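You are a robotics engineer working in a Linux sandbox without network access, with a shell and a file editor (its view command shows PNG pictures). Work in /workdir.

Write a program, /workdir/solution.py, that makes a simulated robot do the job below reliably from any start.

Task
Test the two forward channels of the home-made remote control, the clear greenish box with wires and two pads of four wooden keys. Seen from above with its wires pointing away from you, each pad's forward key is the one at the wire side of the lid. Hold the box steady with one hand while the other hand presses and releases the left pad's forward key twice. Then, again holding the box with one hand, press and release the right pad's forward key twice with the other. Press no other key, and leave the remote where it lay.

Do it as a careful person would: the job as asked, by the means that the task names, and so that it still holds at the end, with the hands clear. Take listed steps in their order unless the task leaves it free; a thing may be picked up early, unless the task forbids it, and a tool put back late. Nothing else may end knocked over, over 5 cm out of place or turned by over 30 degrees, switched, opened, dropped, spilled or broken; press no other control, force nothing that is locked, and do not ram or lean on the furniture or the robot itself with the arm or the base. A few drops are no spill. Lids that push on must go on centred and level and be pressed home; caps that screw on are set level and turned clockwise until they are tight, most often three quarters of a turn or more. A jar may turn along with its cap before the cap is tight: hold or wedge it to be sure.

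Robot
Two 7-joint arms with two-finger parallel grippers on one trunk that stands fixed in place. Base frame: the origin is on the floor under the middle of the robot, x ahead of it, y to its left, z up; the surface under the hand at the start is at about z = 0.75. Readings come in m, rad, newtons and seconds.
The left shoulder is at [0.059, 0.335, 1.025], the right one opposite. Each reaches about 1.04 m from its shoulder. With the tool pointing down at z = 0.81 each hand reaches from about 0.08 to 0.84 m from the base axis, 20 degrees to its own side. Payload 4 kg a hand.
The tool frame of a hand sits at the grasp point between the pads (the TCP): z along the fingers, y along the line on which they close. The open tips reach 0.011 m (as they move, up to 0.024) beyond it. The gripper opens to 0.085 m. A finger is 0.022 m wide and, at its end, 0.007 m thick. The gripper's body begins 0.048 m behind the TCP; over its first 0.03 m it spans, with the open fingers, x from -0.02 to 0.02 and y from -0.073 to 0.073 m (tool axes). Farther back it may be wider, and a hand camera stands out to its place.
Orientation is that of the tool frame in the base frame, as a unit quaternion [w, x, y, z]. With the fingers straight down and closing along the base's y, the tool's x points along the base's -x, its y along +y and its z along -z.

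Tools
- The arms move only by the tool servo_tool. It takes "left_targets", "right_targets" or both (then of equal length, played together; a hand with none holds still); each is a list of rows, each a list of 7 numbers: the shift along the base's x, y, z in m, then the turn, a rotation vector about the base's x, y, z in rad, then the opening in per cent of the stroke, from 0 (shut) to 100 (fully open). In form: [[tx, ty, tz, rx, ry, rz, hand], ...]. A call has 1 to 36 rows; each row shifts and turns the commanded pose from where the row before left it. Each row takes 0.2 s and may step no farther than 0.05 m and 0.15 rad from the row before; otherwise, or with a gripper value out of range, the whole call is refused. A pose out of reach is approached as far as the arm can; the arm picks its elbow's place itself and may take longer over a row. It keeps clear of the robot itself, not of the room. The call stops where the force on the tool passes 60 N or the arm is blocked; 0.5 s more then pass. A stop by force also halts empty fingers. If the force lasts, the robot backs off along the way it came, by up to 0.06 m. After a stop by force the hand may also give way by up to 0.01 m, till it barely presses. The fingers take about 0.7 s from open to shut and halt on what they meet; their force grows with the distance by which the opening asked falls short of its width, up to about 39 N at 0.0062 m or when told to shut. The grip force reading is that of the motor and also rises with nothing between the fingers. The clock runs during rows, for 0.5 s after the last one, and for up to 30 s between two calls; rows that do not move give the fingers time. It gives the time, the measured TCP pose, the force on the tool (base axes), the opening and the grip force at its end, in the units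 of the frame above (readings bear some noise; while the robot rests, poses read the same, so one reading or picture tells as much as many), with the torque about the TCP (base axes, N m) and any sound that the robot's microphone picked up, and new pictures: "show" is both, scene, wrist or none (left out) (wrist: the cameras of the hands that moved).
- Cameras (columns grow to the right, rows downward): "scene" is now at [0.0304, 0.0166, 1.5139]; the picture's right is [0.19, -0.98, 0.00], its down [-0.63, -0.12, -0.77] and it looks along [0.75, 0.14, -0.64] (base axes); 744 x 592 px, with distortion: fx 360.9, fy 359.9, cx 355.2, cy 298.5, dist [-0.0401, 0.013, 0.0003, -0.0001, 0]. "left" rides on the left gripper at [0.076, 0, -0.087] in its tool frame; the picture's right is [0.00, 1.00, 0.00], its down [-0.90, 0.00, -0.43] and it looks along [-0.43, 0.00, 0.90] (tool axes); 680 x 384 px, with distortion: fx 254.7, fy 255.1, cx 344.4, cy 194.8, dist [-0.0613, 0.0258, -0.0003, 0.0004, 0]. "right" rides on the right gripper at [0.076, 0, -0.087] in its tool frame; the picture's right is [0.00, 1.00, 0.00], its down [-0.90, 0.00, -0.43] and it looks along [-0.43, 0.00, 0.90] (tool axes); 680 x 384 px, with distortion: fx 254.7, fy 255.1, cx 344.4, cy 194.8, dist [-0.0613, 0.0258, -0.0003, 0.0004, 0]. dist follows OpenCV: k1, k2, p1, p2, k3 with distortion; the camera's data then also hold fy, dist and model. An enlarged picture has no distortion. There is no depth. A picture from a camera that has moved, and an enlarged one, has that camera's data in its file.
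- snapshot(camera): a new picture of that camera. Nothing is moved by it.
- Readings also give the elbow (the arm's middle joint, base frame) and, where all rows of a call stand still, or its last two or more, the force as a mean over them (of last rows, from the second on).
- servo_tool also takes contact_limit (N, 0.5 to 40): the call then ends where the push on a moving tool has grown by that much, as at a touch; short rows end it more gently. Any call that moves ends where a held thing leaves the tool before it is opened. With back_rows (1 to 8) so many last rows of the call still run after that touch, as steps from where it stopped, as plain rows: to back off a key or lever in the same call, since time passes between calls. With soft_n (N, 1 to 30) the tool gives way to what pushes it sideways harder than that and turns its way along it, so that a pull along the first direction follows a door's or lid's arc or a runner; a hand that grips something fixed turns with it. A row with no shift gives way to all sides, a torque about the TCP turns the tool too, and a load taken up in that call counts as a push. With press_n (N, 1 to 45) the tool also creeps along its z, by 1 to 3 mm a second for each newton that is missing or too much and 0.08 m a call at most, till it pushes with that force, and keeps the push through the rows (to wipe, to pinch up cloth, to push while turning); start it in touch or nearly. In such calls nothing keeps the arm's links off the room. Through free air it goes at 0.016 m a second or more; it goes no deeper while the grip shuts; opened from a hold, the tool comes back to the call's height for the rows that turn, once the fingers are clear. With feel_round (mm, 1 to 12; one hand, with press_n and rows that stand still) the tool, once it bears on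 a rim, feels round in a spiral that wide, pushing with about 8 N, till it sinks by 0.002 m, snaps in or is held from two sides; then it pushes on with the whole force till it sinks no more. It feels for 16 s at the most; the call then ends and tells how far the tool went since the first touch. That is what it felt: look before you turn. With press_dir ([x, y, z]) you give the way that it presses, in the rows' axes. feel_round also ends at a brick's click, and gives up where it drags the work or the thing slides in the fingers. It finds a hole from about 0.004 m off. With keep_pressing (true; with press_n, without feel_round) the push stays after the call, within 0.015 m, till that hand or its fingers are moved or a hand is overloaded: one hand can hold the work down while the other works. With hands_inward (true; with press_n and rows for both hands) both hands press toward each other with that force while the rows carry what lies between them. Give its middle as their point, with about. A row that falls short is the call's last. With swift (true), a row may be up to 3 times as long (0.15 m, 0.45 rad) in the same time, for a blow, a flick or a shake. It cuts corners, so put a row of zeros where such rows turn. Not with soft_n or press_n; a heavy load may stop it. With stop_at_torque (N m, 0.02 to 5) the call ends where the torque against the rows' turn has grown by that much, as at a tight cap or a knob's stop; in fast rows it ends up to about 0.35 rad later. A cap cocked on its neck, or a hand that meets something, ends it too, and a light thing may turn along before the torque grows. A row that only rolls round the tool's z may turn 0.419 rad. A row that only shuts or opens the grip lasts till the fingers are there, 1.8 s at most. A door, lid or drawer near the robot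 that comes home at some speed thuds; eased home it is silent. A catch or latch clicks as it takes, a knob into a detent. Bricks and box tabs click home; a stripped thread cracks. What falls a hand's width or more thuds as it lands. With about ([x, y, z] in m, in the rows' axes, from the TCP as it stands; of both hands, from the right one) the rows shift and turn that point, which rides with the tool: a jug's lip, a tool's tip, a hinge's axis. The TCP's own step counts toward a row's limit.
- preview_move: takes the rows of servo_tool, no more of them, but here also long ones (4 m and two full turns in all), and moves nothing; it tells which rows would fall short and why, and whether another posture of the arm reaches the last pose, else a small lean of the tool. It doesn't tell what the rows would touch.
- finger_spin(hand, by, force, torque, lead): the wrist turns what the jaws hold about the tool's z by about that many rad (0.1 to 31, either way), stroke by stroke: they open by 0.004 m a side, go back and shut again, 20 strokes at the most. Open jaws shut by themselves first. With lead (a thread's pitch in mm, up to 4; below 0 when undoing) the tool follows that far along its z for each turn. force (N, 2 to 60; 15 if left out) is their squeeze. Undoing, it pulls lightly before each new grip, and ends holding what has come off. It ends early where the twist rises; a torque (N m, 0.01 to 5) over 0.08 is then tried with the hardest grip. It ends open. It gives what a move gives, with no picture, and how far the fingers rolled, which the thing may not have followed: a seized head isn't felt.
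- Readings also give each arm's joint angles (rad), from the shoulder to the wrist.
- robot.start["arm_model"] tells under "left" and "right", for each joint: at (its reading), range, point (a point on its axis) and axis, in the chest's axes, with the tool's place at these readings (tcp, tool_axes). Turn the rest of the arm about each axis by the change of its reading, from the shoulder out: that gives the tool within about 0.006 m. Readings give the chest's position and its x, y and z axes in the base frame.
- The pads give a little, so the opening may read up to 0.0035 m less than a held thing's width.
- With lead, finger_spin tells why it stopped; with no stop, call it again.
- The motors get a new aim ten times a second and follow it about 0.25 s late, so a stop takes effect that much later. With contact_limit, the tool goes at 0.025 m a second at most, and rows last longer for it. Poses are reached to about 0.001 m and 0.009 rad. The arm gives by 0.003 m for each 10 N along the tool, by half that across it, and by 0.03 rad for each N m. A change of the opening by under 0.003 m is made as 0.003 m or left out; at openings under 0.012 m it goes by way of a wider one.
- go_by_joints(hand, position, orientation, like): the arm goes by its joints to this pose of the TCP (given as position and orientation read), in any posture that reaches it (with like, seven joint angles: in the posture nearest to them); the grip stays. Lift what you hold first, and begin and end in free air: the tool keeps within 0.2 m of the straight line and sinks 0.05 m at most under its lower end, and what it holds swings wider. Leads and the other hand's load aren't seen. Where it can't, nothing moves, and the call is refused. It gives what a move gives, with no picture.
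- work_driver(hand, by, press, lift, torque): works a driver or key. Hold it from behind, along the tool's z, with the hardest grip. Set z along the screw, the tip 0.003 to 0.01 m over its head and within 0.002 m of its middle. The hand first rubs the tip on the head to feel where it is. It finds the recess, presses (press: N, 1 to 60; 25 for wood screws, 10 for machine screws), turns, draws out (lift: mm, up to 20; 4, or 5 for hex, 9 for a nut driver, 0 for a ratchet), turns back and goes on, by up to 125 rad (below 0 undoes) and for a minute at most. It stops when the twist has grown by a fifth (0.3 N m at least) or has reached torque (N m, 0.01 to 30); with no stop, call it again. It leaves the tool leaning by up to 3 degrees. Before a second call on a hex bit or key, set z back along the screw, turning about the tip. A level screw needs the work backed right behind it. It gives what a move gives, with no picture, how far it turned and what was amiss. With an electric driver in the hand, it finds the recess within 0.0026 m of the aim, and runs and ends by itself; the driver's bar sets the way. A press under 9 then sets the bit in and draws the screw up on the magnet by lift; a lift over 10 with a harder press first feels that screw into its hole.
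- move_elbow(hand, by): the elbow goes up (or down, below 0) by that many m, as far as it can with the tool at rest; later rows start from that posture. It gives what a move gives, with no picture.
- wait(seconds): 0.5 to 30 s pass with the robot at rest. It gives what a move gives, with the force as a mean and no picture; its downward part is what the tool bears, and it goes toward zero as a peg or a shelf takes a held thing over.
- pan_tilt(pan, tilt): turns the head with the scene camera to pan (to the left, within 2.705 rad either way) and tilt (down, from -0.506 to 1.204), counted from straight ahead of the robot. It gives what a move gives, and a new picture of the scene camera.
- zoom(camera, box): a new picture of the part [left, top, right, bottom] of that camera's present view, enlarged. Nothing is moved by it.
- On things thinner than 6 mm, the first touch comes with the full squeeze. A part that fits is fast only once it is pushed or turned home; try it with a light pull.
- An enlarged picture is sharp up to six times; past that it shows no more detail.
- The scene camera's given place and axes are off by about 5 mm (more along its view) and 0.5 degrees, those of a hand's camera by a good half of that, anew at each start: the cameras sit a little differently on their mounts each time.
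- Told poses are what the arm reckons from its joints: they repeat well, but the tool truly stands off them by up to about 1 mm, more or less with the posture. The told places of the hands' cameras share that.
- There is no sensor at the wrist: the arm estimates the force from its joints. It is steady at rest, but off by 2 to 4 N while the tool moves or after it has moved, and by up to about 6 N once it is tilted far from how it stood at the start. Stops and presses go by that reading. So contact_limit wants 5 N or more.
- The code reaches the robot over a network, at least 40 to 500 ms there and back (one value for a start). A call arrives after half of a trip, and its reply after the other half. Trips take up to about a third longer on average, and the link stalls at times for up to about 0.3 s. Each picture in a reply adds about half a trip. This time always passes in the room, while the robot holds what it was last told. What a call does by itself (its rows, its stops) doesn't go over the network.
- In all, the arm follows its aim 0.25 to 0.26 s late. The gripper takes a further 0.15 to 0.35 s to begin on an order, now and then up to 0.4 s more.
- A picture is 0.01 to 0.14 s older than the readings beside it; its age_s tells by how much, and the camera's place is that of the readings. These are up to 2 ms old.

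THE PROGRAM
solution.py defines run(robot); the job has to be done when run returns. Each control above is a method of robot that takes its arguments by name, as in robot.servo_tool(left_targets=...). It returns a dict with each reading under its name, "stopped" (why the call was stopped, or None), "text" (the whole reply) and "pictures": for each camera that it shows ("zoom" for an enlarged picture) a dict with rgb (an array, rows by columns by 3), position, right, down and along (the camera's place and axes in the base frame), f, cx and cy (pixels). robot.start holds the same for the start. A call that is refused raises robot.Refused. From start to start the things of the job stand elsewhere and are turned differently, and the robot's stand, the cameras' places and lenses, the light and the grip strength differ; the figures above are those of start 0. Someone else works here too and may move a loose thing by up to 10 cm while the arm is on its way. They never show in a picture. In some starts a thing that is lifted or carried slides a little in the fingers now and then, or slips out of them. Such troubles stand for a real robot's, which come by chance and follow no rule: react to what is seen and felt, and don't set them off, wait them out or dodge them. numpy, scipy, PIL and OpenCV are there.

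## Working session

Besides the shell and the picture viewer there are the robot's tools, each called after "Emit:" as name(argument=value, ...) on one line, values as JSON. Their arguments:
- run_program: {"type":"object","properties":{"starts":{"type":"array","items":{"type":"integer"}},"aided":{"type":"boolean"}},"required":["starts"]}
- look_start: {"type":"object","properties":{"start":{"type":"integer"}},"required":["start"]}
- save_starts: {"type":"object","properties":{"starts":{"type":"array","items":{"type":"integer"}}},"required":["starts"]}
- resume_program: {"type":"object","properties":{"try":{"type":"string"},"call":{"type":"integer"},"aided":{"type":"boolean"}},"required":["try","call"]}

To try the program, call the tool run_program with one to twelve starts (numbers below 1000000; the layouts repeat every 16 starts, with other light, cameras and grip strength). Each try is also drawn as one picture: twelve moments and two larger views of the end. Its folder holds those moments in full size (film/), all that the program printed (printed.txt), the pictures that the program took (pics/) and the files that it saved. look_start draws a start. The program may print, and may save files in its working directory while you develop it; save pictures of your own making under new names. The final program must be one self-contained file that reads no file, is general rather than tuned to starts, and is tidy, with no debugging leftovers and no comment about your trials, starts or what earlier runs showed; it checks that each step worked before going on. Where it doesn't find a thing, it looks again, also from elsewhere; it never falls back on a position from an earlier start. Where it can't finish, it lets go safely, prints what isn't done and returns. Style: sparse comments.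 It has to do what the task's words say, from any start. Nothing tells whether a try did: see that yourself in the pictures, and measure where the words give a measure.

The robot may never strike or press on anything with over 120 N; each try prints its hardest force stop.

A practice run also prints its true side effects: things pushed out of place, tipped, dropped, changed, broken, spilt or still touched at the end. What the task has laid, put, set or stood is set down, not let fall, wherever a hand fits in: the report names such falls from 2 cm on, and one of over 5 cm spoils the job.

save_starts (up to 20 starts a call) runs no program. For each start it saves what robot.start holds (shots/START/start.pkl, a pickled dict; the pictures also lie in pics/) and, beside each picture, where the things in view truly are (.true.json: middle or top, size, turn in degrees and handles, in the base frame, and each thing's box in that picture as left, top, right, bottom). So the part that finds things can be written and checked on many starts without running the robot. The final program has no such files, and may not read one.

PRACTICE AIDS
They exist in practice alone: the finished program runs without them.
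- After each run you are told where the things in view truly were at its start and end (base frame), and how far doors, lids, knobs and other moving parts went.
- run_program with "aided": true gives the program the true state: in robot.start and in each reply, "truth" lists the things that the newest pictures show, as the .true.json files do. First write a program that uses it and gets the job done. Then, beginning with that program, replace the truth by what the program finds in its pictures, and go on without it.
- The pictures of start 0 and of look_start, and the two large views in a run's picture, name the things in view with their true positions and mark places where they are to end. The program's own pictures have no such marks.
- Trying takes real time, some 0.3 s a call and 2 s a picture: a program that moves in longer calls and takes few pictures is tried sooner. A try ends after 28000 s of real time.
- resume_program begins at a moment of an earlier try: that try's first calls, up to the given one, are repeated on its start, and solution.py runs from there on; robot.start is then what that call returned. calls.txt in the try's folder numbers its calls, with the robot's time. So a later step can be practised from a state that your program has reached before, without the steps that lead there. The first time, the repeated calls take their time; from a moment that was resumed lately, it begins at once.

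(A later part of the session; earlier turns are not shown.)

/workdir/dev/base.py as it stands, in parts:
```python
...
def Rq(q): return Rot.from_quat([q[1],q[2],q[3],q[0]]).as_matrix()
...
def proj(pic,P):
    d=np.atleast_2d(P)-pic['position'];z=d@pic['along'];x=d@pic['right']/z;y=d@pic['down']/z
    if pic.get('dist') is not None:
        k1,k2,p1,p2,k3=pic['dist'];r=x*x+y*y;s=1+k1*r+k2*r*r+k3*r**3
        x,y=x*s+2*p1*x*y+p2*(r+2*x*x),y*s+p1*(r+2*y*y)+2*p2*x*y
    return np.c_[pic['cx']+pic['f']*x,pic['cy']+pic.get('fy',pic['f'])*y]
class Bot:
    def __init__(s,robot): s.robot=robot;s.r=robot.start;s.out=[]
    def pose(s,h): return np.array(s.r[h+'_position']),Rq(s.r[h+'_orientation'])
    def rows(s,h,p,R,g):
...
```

Emit:
run_program(starts=[16,17,18,19,20,21,22,23], aided=true)

```text
start 16: the program ran to its end; ended at 40 s after 19 calls; force stops 0; side effects: none; picture: runs/007_start16/film.png
truly, at the start (base frame, m): remote control middle [0.747, -0.103, 0.76], turned 99.0 degrees; left pad forward key middle [0.733, -0.137, 0.775], slid to -0.0 (shut 0.0, open 0.002); right pad forward key middle [0.721, -0.071, 0.775], slid to -0.0 (shut 0.0, open 0.002); green and black wire middle [0.597, -0.075, 0.753]; blue and red wire middle [0.598, -0.074, 0.753]; blue and red wire middle [0.631, -0.087, 0.753]; green and black wire middle [0.633, -0.087, 0.754]; far small motor middle [0.654, -0.105, 0.758], turned -82.0 degrees; far gear motor middle [0.642, -0.087, 0.755], turned -91.0 degrees; spare motor middle [0.735, -0.36, 0.758], turned -30.0 degrees; near gear motor middle [0.687, -0.02, 0.755], turned -60.0 degrees; left pad outer key middle [0.748, -0.149, 0.775], slid to -0.0 (shut 0.0, open 0.002); craft stick offcut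 middle [0.725, 0.352, 0.751], turned 10.0 degrees; left pad inner key middle [0.745, -0.122, 0.775], slid to -0.0 (shut 0.0, open 0.002); lithium cell middle [0.776, -0.265, 0.761], turned -89.0 degrees; near small motor middle [0.694, -0.04, 0.758], turned -78.0 degrees
truly, at the end (base frame, m): remote control middle [0.747, -0.103, 0.76], turned 99.0 degrees; left pad forward key middle [0.733, -0.137, 0.775], slid to -0.0 (shut 0.0, open 0.002); right pad forward key middle [0.721, -0.071, 0.775], slid to -0.0 (shut 0.0, open 0.002); spare motor middle [0.735, -0.36, 0.758], turned -30.0 degrees; craft stick offcut middle [0.725, 0.352, 0.751], turned 10.0 degrees; spare motor middle [0.74, -0.46, 0.758], turned -110.0 degrees; wire snippet middle [0.76, -0.33, 0.751], turned -70.0 degrees; lithium cell middle [0.776, -0.265, 0.761], turned -89.0 degrees; solder coil middle [0.79, -0.39, 0.754], turned -90.0 degrees; craft stick middle [0.79, 0.316, 0.751], turned -82.0 degrees; cardboard plate middle [0.8, 0.44, 0.751], turned -86.0 degrees; craft stick middle [0.804, 0.289, 0.751], turned -87.0 degrees; cell tray middle [0.8, -0.265, 0.757], turned -90.0 degrees; craft stick middle [0.797, 0.262, 0.751], turned -80.0 degrees; craft stick offcut middle [0.725, 0.55, 0.751], turned -18.0 degrees; craft stick middle [0.79, 0.235, 0.751], turned -87.0 degrees
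truly, parts that move: left pad forward key slides from 0 (shut) to 2 (open) mm: -0 at the start, -0 to -0 on the way, -0 at the end; right pad forward key slides from 0 (shut) to 2 (open) mm: -0 at the start, -0 to -0 on the way, -0 at the end; left pad outer key slides from 0 (shut) to 2 (open) mm: -0 at the start, -0 to -0 on the way, -0 at the end; left pad inner key slides from 0 (shut) to 2 (open) mm: -0 at the start, -0 to -0 on the way, -0 at the end; right pad outer key slides from 0 (shut) to 2 (open) mm: -0 at the start, -0 to -0 on the way, -0 at the end; right pad inner key slides from 0 (shut) to 2 (open) mm: -0 at the start, -0 to -0 on the way, -0 at the end; right pad reverse key slides from 0 (shut) to 2 (open) mm: -0 at the start, -0 to -0 on the way, -0 at the end; near small motor flag turns from 0 (shut) to 360 (open) degrees: -0 at the start, -0 to -0 on the way, -0 at the end
jump left [0.58 0.36 0.98] -> [0.5797, 0.3601, 0.98] [-0.082, 0.298, 0.0, 1.833, -0.063, 0.578, 0.126] None []
jump right [ 0.58 -0.36  0.98] -> [0.5796, -0.3602, 0.9807] [-0.134, 0.3, -0.072, 1.827, -0.014, 0.581, 0.082] None []
left [ 0.6919 -0.0679  0.8666] -> [0.6923, -0.068, 0.868] [0.55, 0.822, -0.012, 1.541, 0.051, -0.003, -0.038] None ["left joints allow a turn about the tool's z of: [4.712, -4.712]"]
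    F [-1.3, 0.0, 0.0] [1.0, -0.6, 0.3] 0.0851 0.0 22.8
left [ 0.7147 -0.0787  0.835 ] -> [0.7138, -0.0795, 0.8351] [0.501, 0.934, -0.105, 1.316, 0.278, 0.243, 0.234] None ["left joints allow a turn about the tool's z of: [3.491, -4.363]"]
    F [0.9, 0.0, 1.3] [1.3, -0.9, 0.4] 0.0851 0.0 25.8
left [0.58 0.36 0.98] -> [0.5798, 0.3588, 0.9805] [-0.079, 0.297, -0.002, 1.829, -0.056, 0.581, 0.115] None ["left joints allow a turn about the tool's z of: [4.014, -4.014]"]
    F [-1.3, -2.0, 0.3] [1.1, -0.5, -0.1] 0.0851 0.0 31.0
right [ 0.6851 -0.1239  0.8666] -> [0.685, -0.1235, 0.8665] [0.297, 0.691, -0.019, 1.873, 0.028, -0.206, -0.01] None ["right joints allow a turn about the tool's z of: [6.109, -6.109]"]
    F [-0.4, -1.3, -0.2] [2.8, -1.2, 1.8] 0.0851 0.0 33.7
right [ 0.7085 -0.1196  0.835 ] -> [0.7092, -0.1201, 0.8346] [0.316, 0.78, 0.017, 1.731, 0.283, -0.082, 0.232] None ["right joints allow a turn about the tool's z of: [6.283, -5.585]"]
    F [-0.9, -1.0, -0.2] [1.7, -2.0, 1.3] 0.0851 0.0 36.3
right [ 0.58 -0.36  0.98] -> [0.5803, -0.3597, 0.9797] [-0.15, 0.302, -0.08, 1.831, -0.033, 0.574, 0.101] None ["right joints allow a turn about the tool's z of: [4.014, -4.014]"]
    F [-1.0, -1.2, 0.0] [1.2, -1.8, -1.3] 0.0851 0.1 39.8

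start 17: the program ran to its end; ended at 34 s after 19 calls; force stops 0; side effects: none; picture: runs/007_start17/film.png
truly, at the start (base frame, m): remote control middle [0.738, -0.174, 0.76], turned 165.0 degrees; left pad forward key middle [0.763, -0.201, 0.775], slid to -0.0 (shut 0.0, open 0.002); right pad forward key middle [0.699, -0.185, 0.775], slid to -0.0 (shut 0.0, open 0.002); blue and red wire middle [0.651, -0.298, 0.753]; green and black wire middle [0.651, -0.3, 0.753]; blue and red wire middle [0.676, -0.273, 0.753]; green and black wire middle [0.677, -0.271, 0.754]; far gear motor middle [0.681, -0.263, 0.755], turned -25.0 degrees; near gear motor middle [0.638, -0.195, 0.755], turned 6.0 degrees; near small motor middle [0.659, -0.197, 0.758], turned -12.0 degrees; far small motor middle [0.702, -0.26, 0.758], turned -16.0 degrees; right pad outer key middle [0.691, -0.168, 0.775], slid to -0.0 (shut 0.0, open 0.002); spare motor middle [0.735, -0.41, 0.758], turned -30.0 degrees; right pad inner key middle [0.715, -0.175, 0.775], slid to -0.0 (shut 0.0, open 0.002); right pad reverse key middle [0.707, -0.158, 0.775], slid to -0.0 (shut 0.0, open 0.002); lithium cell middle [0.776, -0.315, 0.761], turned -89.0 degrees
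truly, at the end (base frame, m): remote control middle [0.738, -0.174, 0.76], turned 165.0 degrees; left pad forward key middle [0.763, -0.201, 0.775], slid to -0.0 (shut 0.0, open 0.002); right pad forward key middle [0.699, -0.185, 0.775], slid to -0.0 (shut 0.0, open 0.002); green and black wire middle [0.651, -0.3, 0.753]; blue and red wire middle [0.651, -0.298, 0.753]; blue and red wire middle [0.676, -0.273, 0.753]; green and black wire middle [0.677, -0.271, 0.754]; far gear motor middle [0.681, -0.263, 0.755], turned -25.0 degrees; far small motor middle [0.702, -0.26, 0.758], turned -16.0 degrees; far small motor flag middle [0.703, -0.255, 0.758], turned to -0.0 degrees (shut 0.0, open 360.0); spare motor middle [0.735, -0.41, 0.758], turned -30.0 degrees; far gear motor flag middle [0.69, -0.243, 0.755], turned to -0.0 degrees (shut 0.0, open 360.0); craft stick offcut middle [0.725, 0.302, 0.751], turned 10.0 degrees; near gear motor middle [0.638, -0.195, 0.755], turned 6.0 degrees; near small motor middle [0.659, -0.197, 0.758], turned -12.0 degrees; near small motor flag middle [0.66, -0.192, 0.758], turned to -0.0 degrees (shut 0.0, open 360.0)
truly, parts that move: left pad forward key slides from 0 (shut) to 2 (open) mm: -0 at the start, -0 to -0 on the way, -0 at the end; right pad forward key slides from 0 (shut) to 2 (open) mm: -0 at the start, -0 to -0 on the way, -0 at the end; right pad outer key slides from 0 (shut) to 2 (open) mm: -0 at the start, -0 to -0 on the way, -0 at the end; right pad inner key slides from 0 (shut) to 2 (open) mm: -0 at the start, -0 to -0 on the way, -0 at the end; right pad reverse key slides from 0 (shut) to 2 (open) mm: -0 at the start, -0 to -0 on the way, -0 at the end; far small motor flag turns from 0 (shut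) to 360 (open) degrees: -0 at the start, -0 to -0 on the way, -0 at the end; far gear motor flag turns from 0 (shut) to 360 (open) degrees: -0 at the start, -0 to -0 on the way, -0 at the end; near small motor flag turns from 0 (shut) to 360 (open) degrees: -0 at the start, -0 to -0 on the way, -0 at the end
jump left [0.58 0.36 0.98] -> [0.5799, 0.3598, 0.9802] [-0.098, 0.3, -0.024, 1.827, -0.038, 0.583, 0.105] None []
jump right [ 0.58 -0.36  0.98] -> [0.5799, -0.3602, 0.9801] [-0.094, 0.3, -0.014, 1.829, -0.059, 0.581, 0.12] None []
left [ 0.6857 -0.1348  0.8666] -> [0.6856, -0.1332, 0.8671] [0.616, 0.878, -0.028, 1.419, 0.103, 0.058, -0.086] None ["left joints allow a turn about the tool's z of: [4.189, -4.189]"]
    F [-1.1, -0.1, 0.1] [1.2, -1.1, -0.4] 0.085 0.1 22.0
left [ 0.7095 -0.1465  0.835 ] -> [0.7096, -0.1458, 0.8358] [0.518, 1.012, -0.229, 1.159, 0.452, 0.34, 0.445] None ["left joints allow a turn about the tool's z of: [2.967, -4.538]"]
    F [0.2, 0.5, 0.2] [1.0, -1.4, -0.4] 0.085 0.0 24.9
left [0.58 0.36 0.98] -> [0.5785, 0.3609, 0.9815] [-0.127, 0.295, -0.049, 1.831, -0.052, 0.579, 0.12] None ["left joints allow a turn about the tool's z of: [4.014, -4.189]"]
    F [-1.6, 0.0, 0.0] [1.1, -1.3, -0.7] 0.085 0.0 28.6
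right [ 0.6744 -0.1891  0.8666] -> [0.6742, -0.1883, 0.8669] [0.197, 0.654, -0.035, 1.969, -0.052, -0.267, 0.077] None ["right joints allow a turn about the tool's z of: [5.76, -5.585]"]
    F [-0.3, -0.3, 0.0] [3.7, 0.3, -1.0] 0.085 0.0 30.4
right [ 0.6929 -0.182   0.835 ] -> [0.6929, -0.1817, 0.8352] [0.129, 0.763, -0.14, 1.925, -0.19, -0.354, -0.124] None ["right joints allow a turn about the tool's z of: [5.236, -6.109]"]
    F [-0.5, 0.0, -0.6] [2.0, -0.5, 0.3] 0.085 0.0 31.9
right [ 0.58 -0.36  0.98] -> [0.5793, -0.36, 0.9796] [-0.126, 0.297, -0.052, 1.838, -0.044, 0.567, 0.113] None ["right joints allow a turn about the tool's z of: [4.189, -4.014]"]
    F [-1.0, -0.1, 0.2] [0.9, -0.8, -0.9] 0.085 0.1 34.2

start 18: the program ran to its end; ended at 34 s after 19 calls; force stops 0; side effects: none; picture: runs/007_start18/film.png
truly, at the start (base frame, m): remote control middle [0.805, -0.005, 0.76], turned 3.0 degrees; left pad forward key middle [0.772, 0.012, 0.775], slid to -0.0 (shut 0.0, open 0.002); right pad forward key middle [0.838, 0.017, 0.775], slid to -0.0 (shut 0.0, open 0.002); far small motor middle [0.811, 0.088, 0.758], turned -178.0 degrees; left pad inner key middle [0.786, -0.001, 0.775], slid to -0.0 (shut 0.0, open 0.002)
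truly, at the end (base frame, m): remote control middle [0.805, -0.005, 0.76], turned 3.0 degrees; left pad forward key middle [0.772, 0.012, 0.775], slid to -0.0 (shut 0.0, open 0.002); right pad forward key middle [0.838, 0.017, 0.775], slid to -0.0 (shut 0.0, open 0.002); wire snippet middle [0.815, -0.369, 0.751], turned -20.0 degrees; craft stick offcut middle [0.825, 0.402, 0.751], turned 10.0 degrees; spare motor middle [0.835, -0.311, 0.758], turned -30.0 degrees; spare motor middle [0.84, -0.41, 0.758], turned -110.0 degrees; wire snippet middle [0.826, -0.475, 0.751], turned -120.0 degrees; wire snippet middle [0.86, -0.28, 0.751], turned -70.0 degrees; solder coil middle [0.89, -0.34, 0.754], turned -90.0 degrees; craft stick middle [0.89, 0.366, 0.751], turned -82.0 degrees; craft stick middle [0.89, 0.285, 0.751], turned -87.0 degrees; craft stick middle [0.897, 0.312, 0.751], turned -80.0 degrees; lithium cell middle [0.876, -0.215, 0.761], turned -89.0 degrees; craft stick middle [0.904, 0.339, 0.751], turned -87.0 degrees; pliers middle [0.854, -0.582, 0.756], turned -78.0 degrees
truly, parts that move: left pad forward key slides from 0 (shut) to 2 (open) mm: -0 at the start, -0 to -0 on the way, -0 at the end; right pad forward key slides from 0 (shut) to 2 (open) mm: -0 at the start, -0 to -0 on the way, -0 at the end; left pad inner key slides from 0 (shut) to 2 (open) mm: -0 at the start, -0 to -0 on the way, -0 at the end; spare motor shaft turns from 0 (shut) to 360 (open) degrees: -0 at the start, -0 to -0 on the way, -0 at the end; left pad outer key slides from 0 (shut) to 2 (open) mm: -0 at the start, -0 to -0 on the way, -0 at the end; left pad reverse key slides from 0 (shut) to 2 (open) mm: -0 at the start, -0 to -0 on the way, -0 at the end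; remote control lid turns from 0 (shut) to 125 (open) degrees: -0 at the start, -0 to -0 on the way, -0 at the end; right pad inner key slides from 0 (shut) to 2 (open) mm: -0 at the start, -0 to -0 on the way, -0 at the end
jump left [0.58 0.36 0.98] -> [0.5801, 0.3601, 0.98] [-0.133, 0.302, -0.065, 1.826, -0.028, 0.581, 0.091] None []
jump right [ 0.58 -0.36  0.98] -> [0.5803, -0.3602, 0.9794] [-0.124, 0.302, -0.052, 1.827, -0.037, 0.579, 0.101] None []
left [0.7455 0.0221 0.8666] -> [0.7452, 0.0229, 0.8672] [0.414, 0.829, -0.005, 1.532, 0.086, -0.009, -0.073] None ["left joints allow a turn about the tool's z of: [6.109, -4.712]"]
    F [-1.7, -2.6, 0.6] [-0.1, -0.5, -0.5] 0.0853 0.1 20.5
left [0.7604 0.013  0.835 ] -> [0.7597, 0.0134, 0.8357] [0.412, 0.92, -0.023, 1.548, -0.07, -0.201, -0.216] None ["left joints allow a turn about the tool's z of: [6.283, -5.76]"]
    F [-2.7, -2.7, 0.5] [-0.1, -0.5, -0.5] 0.0853 0.0 21.9
left [0.58 0.36 0.98] -> [0.579, 0.361, 0.9811] [-0.166, 0.298, -0.108, 1.829, 0.007, 0.579, 0.065] None ["left joints allow a turn about the tool's z of: [4.014, -4.189]"]
    F [-0.1, -3.2, -0.4] [0.1, -0.4, -0.7] 0.0853 0.0 25.2
right [ 0.7452 -0.0314  0.8666] -> [0.745, -0.0317, 0.8668] [0.408, 0.824, 0.0, 1.546, 0.066, -0.016, -0.059] None ["right joints allow a turn about the tool's z of: [4.712, -4.712]"]
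    F [-1.0, -3.3, 0.0] [-0.2, -0.2, -0.6] 0.0853 0.0 28.0
right [ 0.7699 -0.0248  0.835 ] -> [0.7702, -0.0258, 0.8359] [0.337, 0.934, -0.124, 1.326, 0.36, 0.223, 0.295] None ["right joints allow a turn about the tool's z of: [4.538, -3.316]"]
    F [-1.0, -3.4, 0.0] [0.0, -0.9, -0.8] 0.0853 0.0 29.8
right [ 0.58 -0.36  0.98] -> [0.5799, -0.3609, 0.9801] [-0.127, 0.3, -0.061, 1.831, -0.017, 0.574, 0.089] None ["right joints allow a turn about the tool's z of: [4.189, -4.014]"]
    F [-1.4, -2.7, 0.6] [1.0, -0.3, -1.0] 0.0853 0.0 33.8

start 19: the program ran to its end; ended at 39 s after 19 calls; force stops 0; side effects: none; picture: runs/007_start19/film.png
truly, at the start (base frame, m): remote control middle [0.758, -0.026, 0.76], turned -121.0 degrees; right pad forward key middle [0.758, -0.066, 0.775], slid to -0.0 (shut 0.0, open 0.002); near gear motor middle [0.751, -0.128, 0.755], turned 79.0 degrees; right pad outer key middle [0.739, -0.069, 0.775], slid to -0.0 (shut 0.0, open 0.002); near small motor middle [0.758, -0.108, 0.758], turned 61.0 degrees; lithium cell middle [0.74, -0.015, 0.759], turned -121.0 degrees; remote control lid middle [0.757, -0.024, 0.77], turned to -0.0 degrees (shut 0.0, open 125.0); left pad outer key middle [0.788, 0.01, 0.775], slid to -0.0 (shut 0.0, open 0.002); spare motor middle [0.785, -0.361, 0.758], turned -30.0 degrees; lithium cell middle [0.826, -0.265, 0.761], turned -89.0 degrees; craft stick offcut middle [0.775, 0.352, 0.751], turned 10.0 degrees; far gear motor middle [0.828, -0.106, 0.755], turned 49.0 degrees; craft stick middle [0.84, 0.235, 0.751], turned -87.0 degrees; cell tray middle [0.85, -0.265, 0.757], turned -90.0 degrees; green and black wire middle [0.834, -0.112, 0.754]; far small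 motor middle [0.831, -0.084, 0.758], turned 57.0 degrees
truly, at the end (base frame, m): remote control middle [0.758, -0.026, 0.76], turned -121.0 degrees; left pad forward key middle [0.791, -0.009, 0.775], slid to -0.0 (shut 0.0, open 0.002); right pad forward key middle [0.758, -0.066, 0.775], slid to -0.0 (shut 0.0, open 0.002); wire snippet middle [0.765, -0.419, 0.751], turned -20.0 degrees; craft stick offcut middle [0.775, 0.352, 0.751], turned 10.0 degrees; spare motor middle [0.785, -0.361, 0.758], turned -30.0 degrees; spare motor middle [0.79, -0.46, 0.758], turned -110.0 degrees; lithium cell middle [0.826, -0.265, 0.761], turned -89.0 degrees; wire snippet middle [0.776, -0.525, 0.751], turned -120.0 degrees; solder coil middle [0.84, -0.39, 0.754], turned -90.0 degrees; craft stick middle [0.84, 0.316, 0.751], turned -82.0 degrees; near gear motor flag middle [0.729, -0.123, 0.755], turned to 0.0 degrees (shut 0.0, open 360.0); cardboard plate middle [0.85, 0.44, 0.751], turned -86.0 degrees; craft stick middle [0.854, 0.289, 0.751], turned -87.0 degrees; near gear motor middle [0.751, -0.128, 0.755], turned 79.0 degrees; cell tray middle [0.85, -0.265, 0.757], turned -90.0 degrees
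truly, parts that move: right pad forward key slides from 0 (shut) to 2 (open) mm: -0 at the start, -0 to -0 on the way, -0 at the end; right pad outer key slides from 0 (shut) to 2 (open) mm: -0 at the start, -0 to -0 on the way, -0 at the end; remote control lid turns from 0 (shut) to 125 (open) degrees: -0 at the start, -0 to -0 on the way, -0 at the end; left pad outer key slides from 0 (shut) to 2 (open) mm: -0 at the start, -0 to -0 on the way, -0 at the end; left pad forward key slides from 0 (shut) to 2 (open) mm: -0 at the start, -0 to -0 on the way, -0 at the end; near gear motor flag turns from 0 (shut) to 360 (open) degrees: 0 at the start, 0 to 0 on the way, 0 at the end; right pad reverse key slides from 0 (shut) to 2 (open) mm: -0 at the start, -0 to -0 on the way, -0 at the end; left pad reverse key slides from 0 (shut) to 2 (open) mm: -0 at the start, -0 to -0 on the way, -0 at the end
jump left [0.58 0.36 0.98] -> [0.58, 0.3598, 0.9801] [-0.099, 0.298, -0.028, 1.829, -0.042, 0.578, 0.108] None []
jump right [ 0.58 -0.36  0.98] -> [0.5801, -0.3602, 0.9799] [-0.122, 0.302, -0.054, 1.826, -0.024, 0.583, 0.093] None []
left [0.6999 0.004  0.8666] -> [0.6997, 0.0043, 0.8671] [0.466, 0.777, -0.002, 1.66, 0.038, -0.08, -0.033] None ["left joints allow a turn about the tool's z of: [6.109, -6.109]"]
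    F [-3.0, 0.0, 0.0] [1.3, 3.7, 0.9] 0.0851 0.0 22.1
left [ 0.7196 -0.0097  0.835 ] -> [0.7199, -0.0097, 0.8351] [0.478, 0.871, 0.016, 1.487, -0.195, 0.089, -0.269] None ["left joints allow a turn about the tool's z of: [4.712, -3.665]"]
    F [-1.5, -1.2, -1.1] [1.1, 3.8, 0.9] 0.0851 0.1 24.3
left [0.58 0.36 0.98] -> [0.58, 0.3594, 0.9803] [-0.075, 0.3, 0.007, 1.824, -0.07, 0.588, 0.129] None ["left joints allow a turn about the tool's z of: [4.014, -4.014]"]
    F [0.0, -0.4, -0.4] [1.3, 3.4, 0.9] 0.0851 0.0 28.8
right [ 0.6982 -0.0524  0.8666] -> [0.6981, -0.0534, 0.8674] [0.393, 0.744, -0.014, 1.744, 0.038, -0.131, -0.024] None ["right joints allow a turn about the tool's z of: [6.109, -6.109]"]
    F [-0.8, -1.0, 0.0] [1.1, 2.8, -0.3] 0.0851 0.0 32.1
right [ 0.723  -0.0454  0.835 ] -> [0.7223, -0.0466, 0.835] [0.349, 0.841, -0.079, 1.538, 0.318, 0.108, 0.248] None ["right joints allow a turn about the tool's z of: [4.712, -3.665]"]
    F [-0.8, -0.9, 0.1] [1.6, 3.6, 0.8] 0.0851 0.1 34.4
right [ 0.58 -0.36  0.98] -> [0.58, -0.3601, 0.98] [-0.141, 0.3, -0.072, 1.829, -0.033, 0.576, 0.103] None ["right joints allow a turn about the tool's z of: [4.189, -4.014]"]
    F [-0.6, -1.0, -0.1] [1.8, 5.2, -1.1] 0.0851 0.1 38.9

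start 20: the program ran to its end; ended at 31 s after 19 calls; force stops 0; side effects: none; picture: runs/007_start20/film.png
truly, at the start (base frame, m): remote control middle [0.711, -0.048, 0.76], turned 26.0 degrees; left pad forward key middle [0.674, -0.045, 0.775], slid to -0.0 (shut 0.0, open 0.002); green and black wire middle [0.693, 0.104, 0.753]; blue and red wire middle [0.694, 0.103, 0.753]; blue and red wire middle [0.692, 0.067, 0.753]; green and black wire middle [0.693, 0.065, 0.754]; far small motor middle [0.681, 0.04, 0.758], turned -155.0 degrees; far gear motor middle [0.695, 0.057, 0.755], turned -163.0 degrees; left pad outer key middle [0.666, -0.062, 0.775], slid to -0.0 (shut 0.0, open 0.002); left pad inner key middle [0.692, -0.051, 0.775], slid to -0.0 (shut 0.0, open 0.002); left pad reverse key middle [0.685, -0.069, 0.775], slid to -0.0 (shut 0.0, open 0.002); remote control lid middle [0.711, -0.05, 0.77], turned to -0.0 degrees (shut 0.0, open 125.0); near small motor middle [0.755, 0.021, 0.758], turned -151.0 degrees; near gear motor middle [0.772, 0.034, 0.755], turned -133.0 degrees; craft stick middle [0.79, 0.285, 0.751], turned -87.0 degrees; spare motor middle [0.735, -0.31, 0.758], turned -30.0 degrees
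truly, at the end (base frame, m): remote control middle [0.711, -0.048, 0.76], turned 26.0 degrees; left pad forward key middle [0.674, -0.045, 0.775], slid to -0.0 (shut 0.0, open 0.002); right pad forward key middle [0.733, -0.014, 0.775], slid to -0.0 (shut 0.0, open 0.002); wire snippet middle [0.715, -0.369, 0.751], turned -20.0 degrees; spare motor middle [0.735, -0.31, 0.758], turned -30.0 degrees; craft stick offcut middle [0.725, 0.402, 0.751], turned 10.0 degrees; spare motor middle [0.74, -0.41, 0.758], turned -110.0 degrees; wire snippet middle [0.726, -0.475, 0.751], turned -120.0 degrees; wire snippet middle [0.76, -0.279, 0.751], turned -70.0 degrees; solder coil middle [0.79, -0.34, 0.754], turned -90.0 degrees; craft stick middle [0.79, 0.366, 0.751], turned -82.0 degrees; wire snippet middle [0.779, -0.455, 0.751], turned 35.0 degrees; craft stick middle [0.797, 0.312, 0.751], turned -80.0 degrees; craft stick middle [0.79, 0.285, 0.751], turned -87.0 degrees; craft stick middle [0.804, 0.339, 0.751], turned -87.0 degrees; lithium cell middle [0.776, -0.215, 0.761], turned -89.0 degrees
truly, parts that move: left pad forward key slides from 0 (shut) to 2 (open) mm: -0 at the start, -0 to -0 on the way, -0 at the end; left pad outer key slides from 0 (shut) to 2 (open) mm: -0 at the start, -0 to -0 on the way, -0 at the end; left pad inner key slides from 0 (shut) to 2 (open) mm: -0 at the start, -0 to -0 on the way, -0 at the end; left pad reverse key slides from 0 (shut) to 2 (open) mm: -0 at the start, -0 to -0 on the way, -0 at the end; remote control lid turns from 0 (shut) to 125 (open) degrees: -0 at the start, -0 to -0 on the way, -0 at the end; right pad forward key slides from 0 (shut) to 2 (open) mm: -0 at the start, -0 to -0 on the way, -0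 at the end; right pad inner key slides from 0 (shut) to 2 (open) mm: -0 at the start, -0 to -0 on the way, -0 at the end; far small motor flag turns from 0 (shut) to 360 (open) degrees: -0 at the start, -0 to -0 on the way, -0 at the end
jump left [0.58 0.36 0.98] -> [0.5803, 0.3599, 0.9796] [-0.091, 0.3, -0.014, 1.827, -0.052, 0.581, 0.113] None []
jump right [ 0.58 -0.36  0.98] -> [0.5798, -0.36, 0.9795] [-0.136, 0.302, -0.07, 1.829, -0.021, 0.578, 0.089] None []
left [ 0.6547 -0.0149  0.8666] -> [0.6538, -0.0154, 0.8668] [0.52, 0.731, -0.005, 1.773, 0.019, -0.148, -0.005] None ["left joints allow a turn about the tool's z of: [6.109, -6.109]"]
    F [-1.8, 1.7, 2.8] [-1.4, -0.9, -1.5] 0.0853 0.0 19.8
left [ 0.6716 -0.0263  0.835 ] -> [0.6706, -0.0264, 0.8353] [0.511, 0.82, -0.023, 1.7, -0.068, -0.155, -0.089] None ["left joints allow a turn about the tool's z of: [6.283, -5.934]"]
    F [0.1, 1.3, 2.9] [-1.2, -0.8, -1.5] 0.0853 0.0 21.2
left [0.58 0.36 0.98] -> [0.5786, 0.36, 0.9811] [-0.113, 0.295, -0.035, 1.834, -0.056, 0.576, 0.127] None ["left joints allow a turn about the tool's z of: [4.014, -4.189]"]
    F [-0.5, 2.6, -0.4] [-1.1, -1.5, -1.3] 0.0853 0.0 24.4
right [ 0.6512 -0.0743  0.8666] -> [0.6515, -0.0742, 0.8663] [0.414, 0.672, 0.009, 1.922, 0.019, -0.236, -0.021] None ["right joints allow a turn about the tool's z of: [5.76, -5.76]"]
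    F [-0.5, 2.3, 0.4] [-0.8, -2.3, -0.4] 0.0853 0.0 26.6
right [ 0.6669 -0.0681  0.835 ] -> [0.6668, -0.0681, 0.8352] [0.41, 0.787, 0.01, 1.944, 0.019, -0.468, 0.072] None ["right joints allow a turn about the tool's z of: [5.76, -5.585]"]
    F [-0.8, 2.5, 0.5] [-1.5, -2.0, -0.6] 0.0853 0.1 27.8
right [ 0.58 -0.36  0.98] -> [0.5801, -0.3602, 0.9791] [-0.143, 0.304, -0.082, 1.829, -0.01, 0.576, 0.082] None ["right joints allow a turn about the tool's z of: [4.014, -4.014]"]
    F [-0.9, 1.6, 0.2] [0.6, -1.2, -0.3] 0.0853 0.2 31.4

start 21: the program ran to its end; ended at 44 s after 19 calls; force stops 0; side effects: none; picture: runs/007_start21/film.png
truly, at the start (base frame, m): remote control middle [0.789, 0.164, 0.76], turned 136.0 degrees; left pad forward key middle [0.799, 0.128, 0.775], slid to -0.0 (shut 0.0, open 0.002); right pad forward key middle [0.75, 0.173, 0.775], slid to -0.0 (shut 0.0, open 0.002); green and black wire middle [0.653, 0.095, 0.753]; blue and red wire middle [0.653, 0.096, 0.753]; blue and red wire middle [0.687, 0.107, 0.753]; green and black wire middle [0.689, 0.108, 0.754]; far gear motor middle [0.696, 0.113, 0.755], turned -53.0 degrees; far small motor middle [0.717, 0.106, 0.758], turned -45.0 degrees; craft stick offcut middle [0.775, 0.402, 0.751], turned 10.0 degrees; near gear motor middle [0.691, 0.193, 0.755], turned -23.0 degrees; near small motor middle [0.709, 0.182, 0.758], turned -41.0 degrees; craft stick middle [0.84, 0.366, 0.751], turned -82.0 degrees; craft stick offcut middle [0.775, 0.6, 0.751], turned -18.0 degrees; remote control lid middle [0.791, 0.165, 0.77], turned to -0.0 degrees (shut 0.0, open 125.0); left pad outer key middle [0.818, 0.127, 0.775], slid to -0.0 (shut 0.0, open 0.002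)
truly, at the end (base frame, m): remote control middle [0.789, 0.164, 0.76], turned 136.0 degrees; left pad forward key middle [0.799, 0.128, 0.775], slid to -0.0 (shut 0.0, open 0.002); right pad forward key middle [0.75, 0.173, 0.775], slid to -0.0 (shut 0.0, open 0.002); near gear motor flag middle [0.7, 0.213, 0.755], turned to 0.0 degrees (shut 0.0, open 360.0); near gear motor middle [0.691, 0.193, 0.755], turned -23.0 degrees; craft stick offcut middle [0.775, 0.402, 0.751], turned 10.0 degrees; spare motor middle [0.785, -0.31, 0.758], turned -30.0 degrees; spare motor middle [0.79, -0.41, 0.758], turned -110.0 degrees; near small motor flag middle [0.712, 0.186, 0.758], turned to -0.0 degrees (shut 0.0, open 360.0); near small motor middle [0.709, 0.182, 0.758], turned -41.0 degrees; right pad outer key middle [0.751, 0.192, 0.775], slid to -0.0 (shut 0.0, open 0.002); right pad reverse key middle [0.769, 0.193, 0.775], slid to -0.0 (shut 0.0, open 0.002); right pad inner key middle [0.768, 0.175, 0.775], slid to -0.0 (shut 0.0, open 0.002); solder coil middle [0.84, -0.34, 0.754], turned -90.0 degrees; craft stick middle [0.84, 0.366, 0.751], turned -82.0 degrees; far gear motor flag middle [0.714, 0.127, 0.755], turned to -0.0 degrees (shut 0.0, open 360.0)
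truly, parts that move: left pad forward key slides from 0 (shut) to 2 (open) mm: -0 at the start, -0 to -0 on the way, -0 at the end; right pad forward key slides from 0 (shut) to 2 (open) mm: -0 at the start, -0 to -0 on the way, -0 at the end; remote control lid turns from 0 (shut) to 125 (open) degrees: -0 at the start, -0 to -0 on the way, -0 at the end; left pad outer key slides from 0 (shut) to 2 (open) mm: -0 at the start, -0 to -0 on the way, -0 at the end; near gear motor flag turns from 0 (shut) to 360 (open) degrees: 0 at the start, 0 to 0 on the way, 0 at the end; near small motor flag turns from 0 (shut) to 360 (open) degrees: -0 at the start, -0 to -0 on the way, -0 at the end; right pad outer key slides from 0 (shut) to 2 (open) mm: -0 at the start, -0 to -0 on the way, -0 at the end; spare motor shaft turns from 0 (shut) to 360 (open) degrees: -0 at the start, -0 to -0 on the way, -0 at the end
jump left [0.58 0.36 0.98] -> [0.5801, 0.36, 0.9803] [-0.093, 0.298, -0.017, 1.829, -0.044, 0.579, 0.103] None []
jump right [ 0.58 -0.36  0.98] -> [0.5799, -0.3603, 0.9803] [-0.089, 0.297, -0.012, 1.833, -0.054, 0.574, 0.119] None []
left [0.7254 0.1789 0.8666] -> [0.7263, 0.1795, 0.8666] [0.197, 0.726, -0.028, 1.782, -0.023, -0.147, 0.052] None ["left joints allow a turn about the tool's z of: [6.109, -6.109]"]
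    F [1.6, 0.9, 2.6] [-2.1, -0.9, -0.1] 0.0851 0.1 23.2
left [0.7484 0.1786 0.835 ] -> [0.7486, 0.1791, 0.8347] [0.237, 0.815, 0.049, 1.693, 0.351, -0.133, 0.414] None ["left joints allow a turn about the tool's z of: [5.236, -6.283]"]
    F [1.1, -0.7, 1.8] [-2.3, -0.8, 0.2] 0.0851 0.1 26.4
left [0.58 0.36 0.98] -> [0.5796, 0.3607, 0.9803] [-0.119, 0.298, -0.044, 1.831, -0.042, 0.576, 0.117] None ["left joints allow a turn about the tool's z of: [4.014, -4.189]"]
    F [0.2, -0.4, 1.4] [-1.6, -1.2, 0.1] 0.0851 0.1 30.8
right [0.7351 0.1271 0.8666] -> [0.7362, 0.1261, 0.8672] [0.574, 0.949, -0.031, 1.243, 0.091, 0.168, -0.068] None ["right joints allow a turn about the tool's z of: [4.014, -4.014]"]
    F [0.5, -0.4, -0.1] [-1.3, -2.8, 0.7] 0.0851 0.0 35.3
right [0.7458 0.1379 0.835 ] -> [0.7471, 0.1372, 0.835] [0.569, 1.033, -0.047, 1.347, -0.103, -0.199, -0.264] None ["right joints allow a turn about the tool's z of: [5.585, -6.283]"]
    F [0.6, -0.7, -0.3] [-2.5, -1.9, -1.5] 0.0851 0.1 38.0
right [ 0.58 -0.36  0.98] -> [0.581, -0.36, 0.9799] [-0.157, 0.307, -0.098, 1.819, -0.005, 0.586, 0.08] None ["right joints allow a turn about the tool's z of: [4.014, -4.014]"]
    F [0.0, 0.3, 1.4] [-1.4, -0.4, -0.3] 0.0851 0.1 44.0

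start 22: the program ran to its end; ended at 36 s after 19 calls; force stops 0; side effects: none; picture: runs/007_start22/film.png
truly, at the start (base frame, m): remote control middle [0.722, -0.104, 0.76], turned 22.0 degrees; left pad forward key middle [0.685, -0.098, 0.775], slid to -0.0 (shut 0.0, open 0.002); right pad forward key middle [0.746, -0.072, 0.775], slid to -0.0 (shut 0.0, open 0.002); spare motor middle [0.735, -0.36, 0.758], turned -30.0 degrees; left pad outer key middle [0.677, -0.115, 0.775], slid to -0.0 (shut 0.0, open 0.002); spare motor middle [0.74, -0.46, 0.758], turned -110.0 degrees; lithium cell middle [0.776, -0.265, 0.761], turned -89.0 degrees; remote control lid middle [0.722, -0.106, 0.77], turned to -0.0 degrees (shut 0.0, open 125.0); green and black wire middle [0.714, 0.048, 0.753]; blue and red wire middle [0.715, 0.048, 0.753]; far small motor middle [0.698, -0.014, 0.758], turned -159.0 degrees; far small motor flag middle [0.7, -0.019, 0.758], turned to -0.0 degrees (shut 0.0, open 360.0); lithium cell middle [0.73, -0.124, 0.759], turned 22.0 degrees; blue and red wire middle [0.711, 0.012, 0.753]; solder coil middle [0.79, -0.39, 0.754], turned -90.0 degrees; green and black wire middle [0.711, 0.01, 0.754]
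truly, at the end (base frame, m): remote control middle [0.722, -0.104, 0.76], turned 22.0 degrees; left pad forward key middle [0.685, -0.098, 0.775], slid to -0.0 (shut 0.0, open 0.002); right pad forward key middle [0.746, -0.072, 0.775], slid to -0.0 (shut 0.0, open 0.002); spare motor middle [0.735, -0.36, 0.758], turned -30.0 degrees; craft stick offcut middle [0.725, 0.352, 0.751], turned 10.0 degrees; spare motor middle [0.74, -0.46, 0.758], turned -110.0 degrees; lithium cell middle [0.776, -0.265, 0.761], turned -89.0 degrees; solder coil middle [0.79, -0.39, 0.754], turned -90.0 degrees; craft stick middle [0.79, 0.316, 0.751], turned -82.0 degrees; wire snippet middle [0.726, -0.525, 0.751], turned -120.0 degrees; cardboard plate middle [0.8, 0.44, 0.751], turned -86.0 degrees; craft stick middle [0.804, 0.289, 0.751], turned -87.0 degrees; cell tray middle [0.8, -0.265, 0.757], turned -90.0 degrees; craft stick middle [0.797, 0.262, 0.751], turned -80.0 degrees; craft stick offcut middle [0.725, 0.55, 0.751], turned -18.0 degrees; left pad outer key middle [0.677, -0.115, 0.775], slid to -0.0 (shut 0.0, open 0.002)
truly, parts that move: left pad forward key slides from 0 (shut) to 2 (open) mm: -0 at the start, -0 to -0 on the way, -0 at the end; right pad forward key slides from 0 (shut) to 2 (open) mm: -0 at the start, -0 to -0 on the way, -0 at the end; left pad outer key slides from 0 (shut) to 2 (open) mm: -0 at the start, -0 to -0 on the way, -0 at the end; remote control lid turns from 0 (shut) to 125 (open) degrees: -0 at the start, -0 to -0 on the way, -0 at the end; far small motor flag turns from 0 (shut) to 360 (open) degrees: -0 at the start, -0 to -0 on the way, -0 at the end; left pad reverse key slides from 0 (shut) to 2 (open) mm: -0 at the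 start, -0 to -0 on the way, -0 at the end; left pad inner key slides from 0 (shut) to 2 (open) mm: -0 at the start, -0 to -0 on the way, -0 at the end; right pad inner key slides from 0 (shut) to 2 (open) mm: -0 at the start, -0 to -0 on the way, -0 at the end
jump left [0.58 0.36 0.98] -> [0.5796, 0.36, 0.9803] [-0.103, 0.3, -0.024, 1.826, -0.056, 0.586, 0.124] None []
jump right [ 0.58 -0.36  0.98] -> [0.5801, -0.3601, 0.98] [-0.136, 0.302, -0.073, 1.827, -0.014, 0.578, 0.084] None []
left [ 0.6675 -0.0679  0.8666] -> [0.668, -0.0684, 0.8654] [0.593, 0.794, 0.019, 1.623, 0.047, -0.059, -0.056] None ["left joints allow a turn about the tool's z of: [6.109, -6.109]"]
    F [0.4, -1.6, 2.3] [0.4, 1.1, 0.2] 0.0853 0.0 20.7
left [ 0.6785 -0.0825  0.835 ] -> [0.6786, -0.0826, 0.8349] [0.424, 0.925, -0.267, 1.679, -0.337, -0.407, -0.524] None ["left joints allow a turn about the tool's z of: [6.283, -4.712]"]
    F [1.5, -1.5, 4.7] [0.4, 1.0, 0.5] 0.0853 0.1 23.5
left [0.58 0.36 0.98] -> [0.5798, 0.3603, 0.9799] [-0.183, 0.304, -0.133, 1.827, 0.028, 0.576, 0.04] None ["left joints allow a turn about the tool's z of: [4.014, -4.014]"]
    F [0.5, -2.3, 0.4] [1.7, 0.9, -0.2] 0.0853 0.0 27.0
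right [ 0.6603 -0.1255  0.8666] -> [0.6601, -0.1256, 0.8672] [0.312, 0.658, -0.012, 1.96, 0.016, -0.265, 0.0] None ["right joints allow a turn about the tool's z of: [5.76, -5.76]"]
    F [1.3, -1.9, 0.6] [0.5, 1.2, 0.0] 0.0853 0.1 29.8
right [ 0.6825 -0.1127  0.835 ] -> [0.6827, -0.1136, 0.835] [0.29, 0.749, -0.063, 1.796, -0.349, -0.094, -0.347] None ["right joints allow a turn about the tool's z of: [5.236, -6.283]"]
    F [1.2, -2.0, -0.1] [0.2, 1.8, -1.8] 0.0853 0.0 32.1
right [ 0.58 -0.36  0.98] -> [0.5799, -0.3595, 0.9792] [-0.065, 0.298, 0.024, 1.834, -0.087, 0.576, 0.15] None ["right joints allow a turn about the tool's z of: [4.189, -4.014]"]
    F [1.7, -1.8, 0.0] [0.9, 0.6, -0.5] 0.0853 0.1 35.5

start 23: the program ran to its end; ended at 38 s after 19 calls; force stops 0; side effects: none; picture: runs/007_start23/film.png
truly, at the start (base frame, m): remote control middle [0.835, 0.096, 0.76], turned -110.0 degrees; left pad forward key middle [0.864, 0.119, 0.775], slid to -0.0 (shut 0.0, open 0.002); right pad forward key middle [0.842, 0.057, 0.775], slid to -0.0 (shut 0.0, open 0.002); lithium cell middle [0.826, -0.265, 0.761], turned -89.0 degrees; right pad outer key middle [0.824, 0.05, 0.775], slid to -0.0 (shut 0.0, open 0.002); right pad reverse key middle [0.816, 0.067, 0.775], slid to -0.0 (shut 0.0, open 0.002); near gear motor middle [0.847, -0.005, 0.755], turned 90.0 degrees; near small motor middle [0.85, 0.016, 0.758], turned 72.0 degrees; spare motor middle [0.785, -0.361, 0.758], turned -30.0 degrees; right pad inner key middle [0.833, 0.073, 0.775], slid to -0.0 (shut 0.0, open 0.002); cell tray middle [0.85, -0.265, 0.757], turned -90.0 degrees; lithium cell middle [0.814, 0.104, 0.759], turned -110.0 degrees; remote control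 lid middle [0.833, 0.098, 0.77], turned to -0.0 degrees (shut 0.0, open 125.0); lithium cell middle [0.874, -0.265, 0.761], turned -89.0 degrees; craft stick offcut middle [0.775, 0.352, 0.751], turned 10.0 degrees; left pad inner key middle [0.846, 0.112, 0.775], slid to -0.0 (shut 0.0, open 0.002)
truly, at the end (base frame, m): remote control middle [0.835, 0.096, 0.76], turned -110.0 degrees; left pad forward key middle [0.864, 0.119, 0.775], slid to -0.0 (shut 0.0, open 0.002); right pad forward key middle [0.842, 0.057, 0.775], slid to -0.0 (shut 0.0, open 0.002); craft stick offcut middle [0.775, 0.352, 0.751], turned 10.0 degrees; spare motor middle [0.785, -0.361, 0.758], turned -30.0 degrees; spare motor middle [0.79, -0.46, 0.758], turned -110.0 degrees; wire snippet middle [0.81, -0.33, 0.751], turned -70.0 degrees; lithium cell middle [0.826, -0.265, 0.761], turned -89.0 degrees; wire snippet middle [0.776, -0.525, 0.751], turned -120.0 degrees; solder coil middle [0.84, -0.39, 0.754], turned -90.0 degrees; craft stick middle [0.84, 0.316, 0.751], turned -82.0 degrees; cardboard plate middle [0.85, 0.44, 0.751], turned -86.0 degrees; craft stick middle [0.854, 0.289, 0.751], turned -87.0 degrees; craft stick middle [0.847, 0.262, 0.751], turned -80.0 degrees; cell tray middle [0.85, -0.265, 0.757], turned -90.0 degrees; wire snippet middle [0.829, -0.505, 0.751], turned 35.0 degrees
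truly, parts that move: left pad forward key slides from 0 (shut) to 2 (open) mm: -0 at the start, -0 to -0 on the way, -0 at the end; right pad forward key slides from 0 (shut) to 2 (open) mm: -0 at the start, -0 to -0 on the way, -0 at the end; right pad outer key slides from 0 (shut) to 2 (open) mm: -0 at the start, -0 to -0 on the way, -0 at the end; right pad reverse key slides from 0 (shut) to 2 (open) mm: -0 at the start, -0 to -0 on the way, -0 at the end; right pad inner key slides from 0 (shut) to 2 (open) mm: -0 at the start, -0 to -0 on the way, -0 at the end; remote control lid turns from 0 (shut) to 125 (open) degrees: -0 at the start, -0 to -0 on the way, -0 at the end; left pad inner key slides from 0 (shut) to 2 (open) mm: -0 at the start, -0 to -0 on the way, -0 at the end; left pad reverse key slides from 0 (shut) to 2 (open) mm: -0 at the start, -0 to -0 on the way, -0 at the end
jump left [0.58 0.36 0.98] -> [0.5804, 0.3605, 0.9801] [-0.079, 0.3, 0.002, 1.826, -0.061, 0.586, 0.12] None []
jump right [ 0.58 -0.36  0.98] -> [0.5803, -0.36, 0.9802] [-0.094, 0.3, -0.017, 1.827, -0.052, 0.581, 0.115] None []
left [0.7726 0.1152 0.8666] -> [0.773, 0.1152, 0.8664] [0.283, 0.82, -0.01, 1.557, -0.017, -0.024, 0.028] None ["left joints allow a turn about the tool's z of: [4.712, -6.109]"]
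    F [2.3, 1.3, 0.0] [0.3, 0.6, -1.6] 0.0851 0.1 21.4
left [0.7911 0.1154 0.835 ] -> [0.7911, 0.1143, 0.8351] [0.379, 0.92, 0.171, 1.602, 0.37, -0.309, 0.445] None ["left joints allow a turn about the tool's z of: [5.061, -6.283]"]
    F [2.6, 2.4, 0.1] [-0.3, 0.9, -1.4] 0.0851 0.0 24.1
left [0.58 0.36 0.98] -> [0.5794, 0.3597, 0.9804] [-0.072, 0.295, 0.012, 1.836, -0.073, 0.574, 0.138] None ["left joints allow a turn about the tool's z of: [4.014, -4.189]"]
    F [2.3, 0.2, -1.3] [0.0, 0.4, -0.7] 0.0851 0.0 28.0
right [0.7779 0.0643 0.8666] -> [0.778, 0.0638, 0.8677] [0.496, 0.955, -0.012, 1.229, 0.072, 0.175, -0.058] None ["right joints allow a turn about the tool's z of: [4.014, -4.014]"]
    F [1.3, -1.1, -0.8] [-0.6, -0.8, -0.5] 0.0851 0.1 31.3
right [0.7899 0.075  0.835 ] -> [0.7893, 0.0744, 0.8354] [0.475, 1.035, -0.054, 1.314, -0.171, -0.141, -0.305] None ["right joints allow a turn about the tool's z of: [5.585, -6.283]"]
    F [1.4, -1.0, -0.9] [0.4, 0.8, -1.8] 0.0851 0.1 33.4
right [ 0.58 -0.36  0.98] -> [0.5798, -0.3618, 0.9811] [-0.152, 0.3, -0.086, 1.826, -0.014, 0.583, 0.084] None ["right joints allow a turn about the tool's z of: [4.189, -4.014]"]
    F [2.2, -1.3, -1.5] [-0.1, 1.0, -0.3] 0.0851 0.0 37.6
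```

```bash
cd /workdir; cat > dev/rect.py <<'E'
import sys;sys.path.insert(0,'dev')
from base import *
import cv2
def load(i): return pickle.load(open(f'runs/007_start{i}/out.pkl','rb'))
def grid(im,s,x0,y1,st,xr,yr):
    for z in range(xr[0],xr[1],st):
        x=int((z-x0)*s);cv2.line(im,(x,0),(x,im.shape[0]),(0,200,255) if z else (0,0,255),1);cv2.putText(im,str(z),(x+2,12),0,.4,(255,255,0))
    for a in range(yr[0],yr[1],st):
        y=int((y1-a)*s);cv2.line(im,(0,y),(im.shape[1],y),(0,200,255) if a else (0,0,255),1);cv2.putText(im,str(a),(2,y-2),0,.4,(255,255,0))
def rbox(e,s=7):
    t=e['truth']['remote control'];B=Rot.from_euler('z',t['yaw'],degrees=True).as_matrix();c=np.array(t['centre']);c[2]=.776
    U,V=np.meshgrid(np.arange(-60,60,1/s),np.arange(50,-45,-1/s))
    P=c+(U[...,None]*B[:,0]+V[...,None]*B[:,1])/1000
    uv=proj(e['pic'],P.reshape(-1,3)).reshape(*U.shape,2).astype('f4')
    return cv2.remap(e['pic']['rgb'][:,:,::-1],uv[...,0],uv[...,1],cv2.INTER_CUBIC)
def rfing(e,s=7):
    h=e['tag'].split('_')[1];p=np.array(e['r'][h+'_position']);R=Rq(e['r'][h+'_orientation'])
    Y,Z=np.meshgrid(np.arange(-60,60,1/s),np.arange(25,-40,-1/s))
    P=p+(Y[...,None]*R[:,1]+Z[...,None]*R[:,2]+11*R[:,0])/1000
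    uv=proj(e['pic'],P.reshape(-1,3)).reshape(*Y.shape,2).astype('f4')
    return cv2.remap(e['pic']['rgb'][:,:,::-1],uv[...,0],uv[...,1],cv2.INTER_CUBIC)
if __name__=='__main__':
    o=load(17);e=[e for e in o if e['tag']=='box_right'][0]
    im=rbox(e,12);grid(im,12,-60,50,10,(-60,60),(-40,50));cv2.imwrite('/tmp/a.png',im[150:850])
    ims=[cv2.resize(e['pic']['rgb'][:,:,::-1],None,fx=.58,fy=.58,interpolation=cv2.INTER_AREA) for i in range(16,22) for e in load(i) if e['tag'].startswith('fingers')]
    cv2.imwrite('/tmp/b.png',np.vstack([np.hstack(ims[k:k+4]) for k in range(0,16,4)]))
E
python3 dev/rect.py
```

```text
(no output)
```

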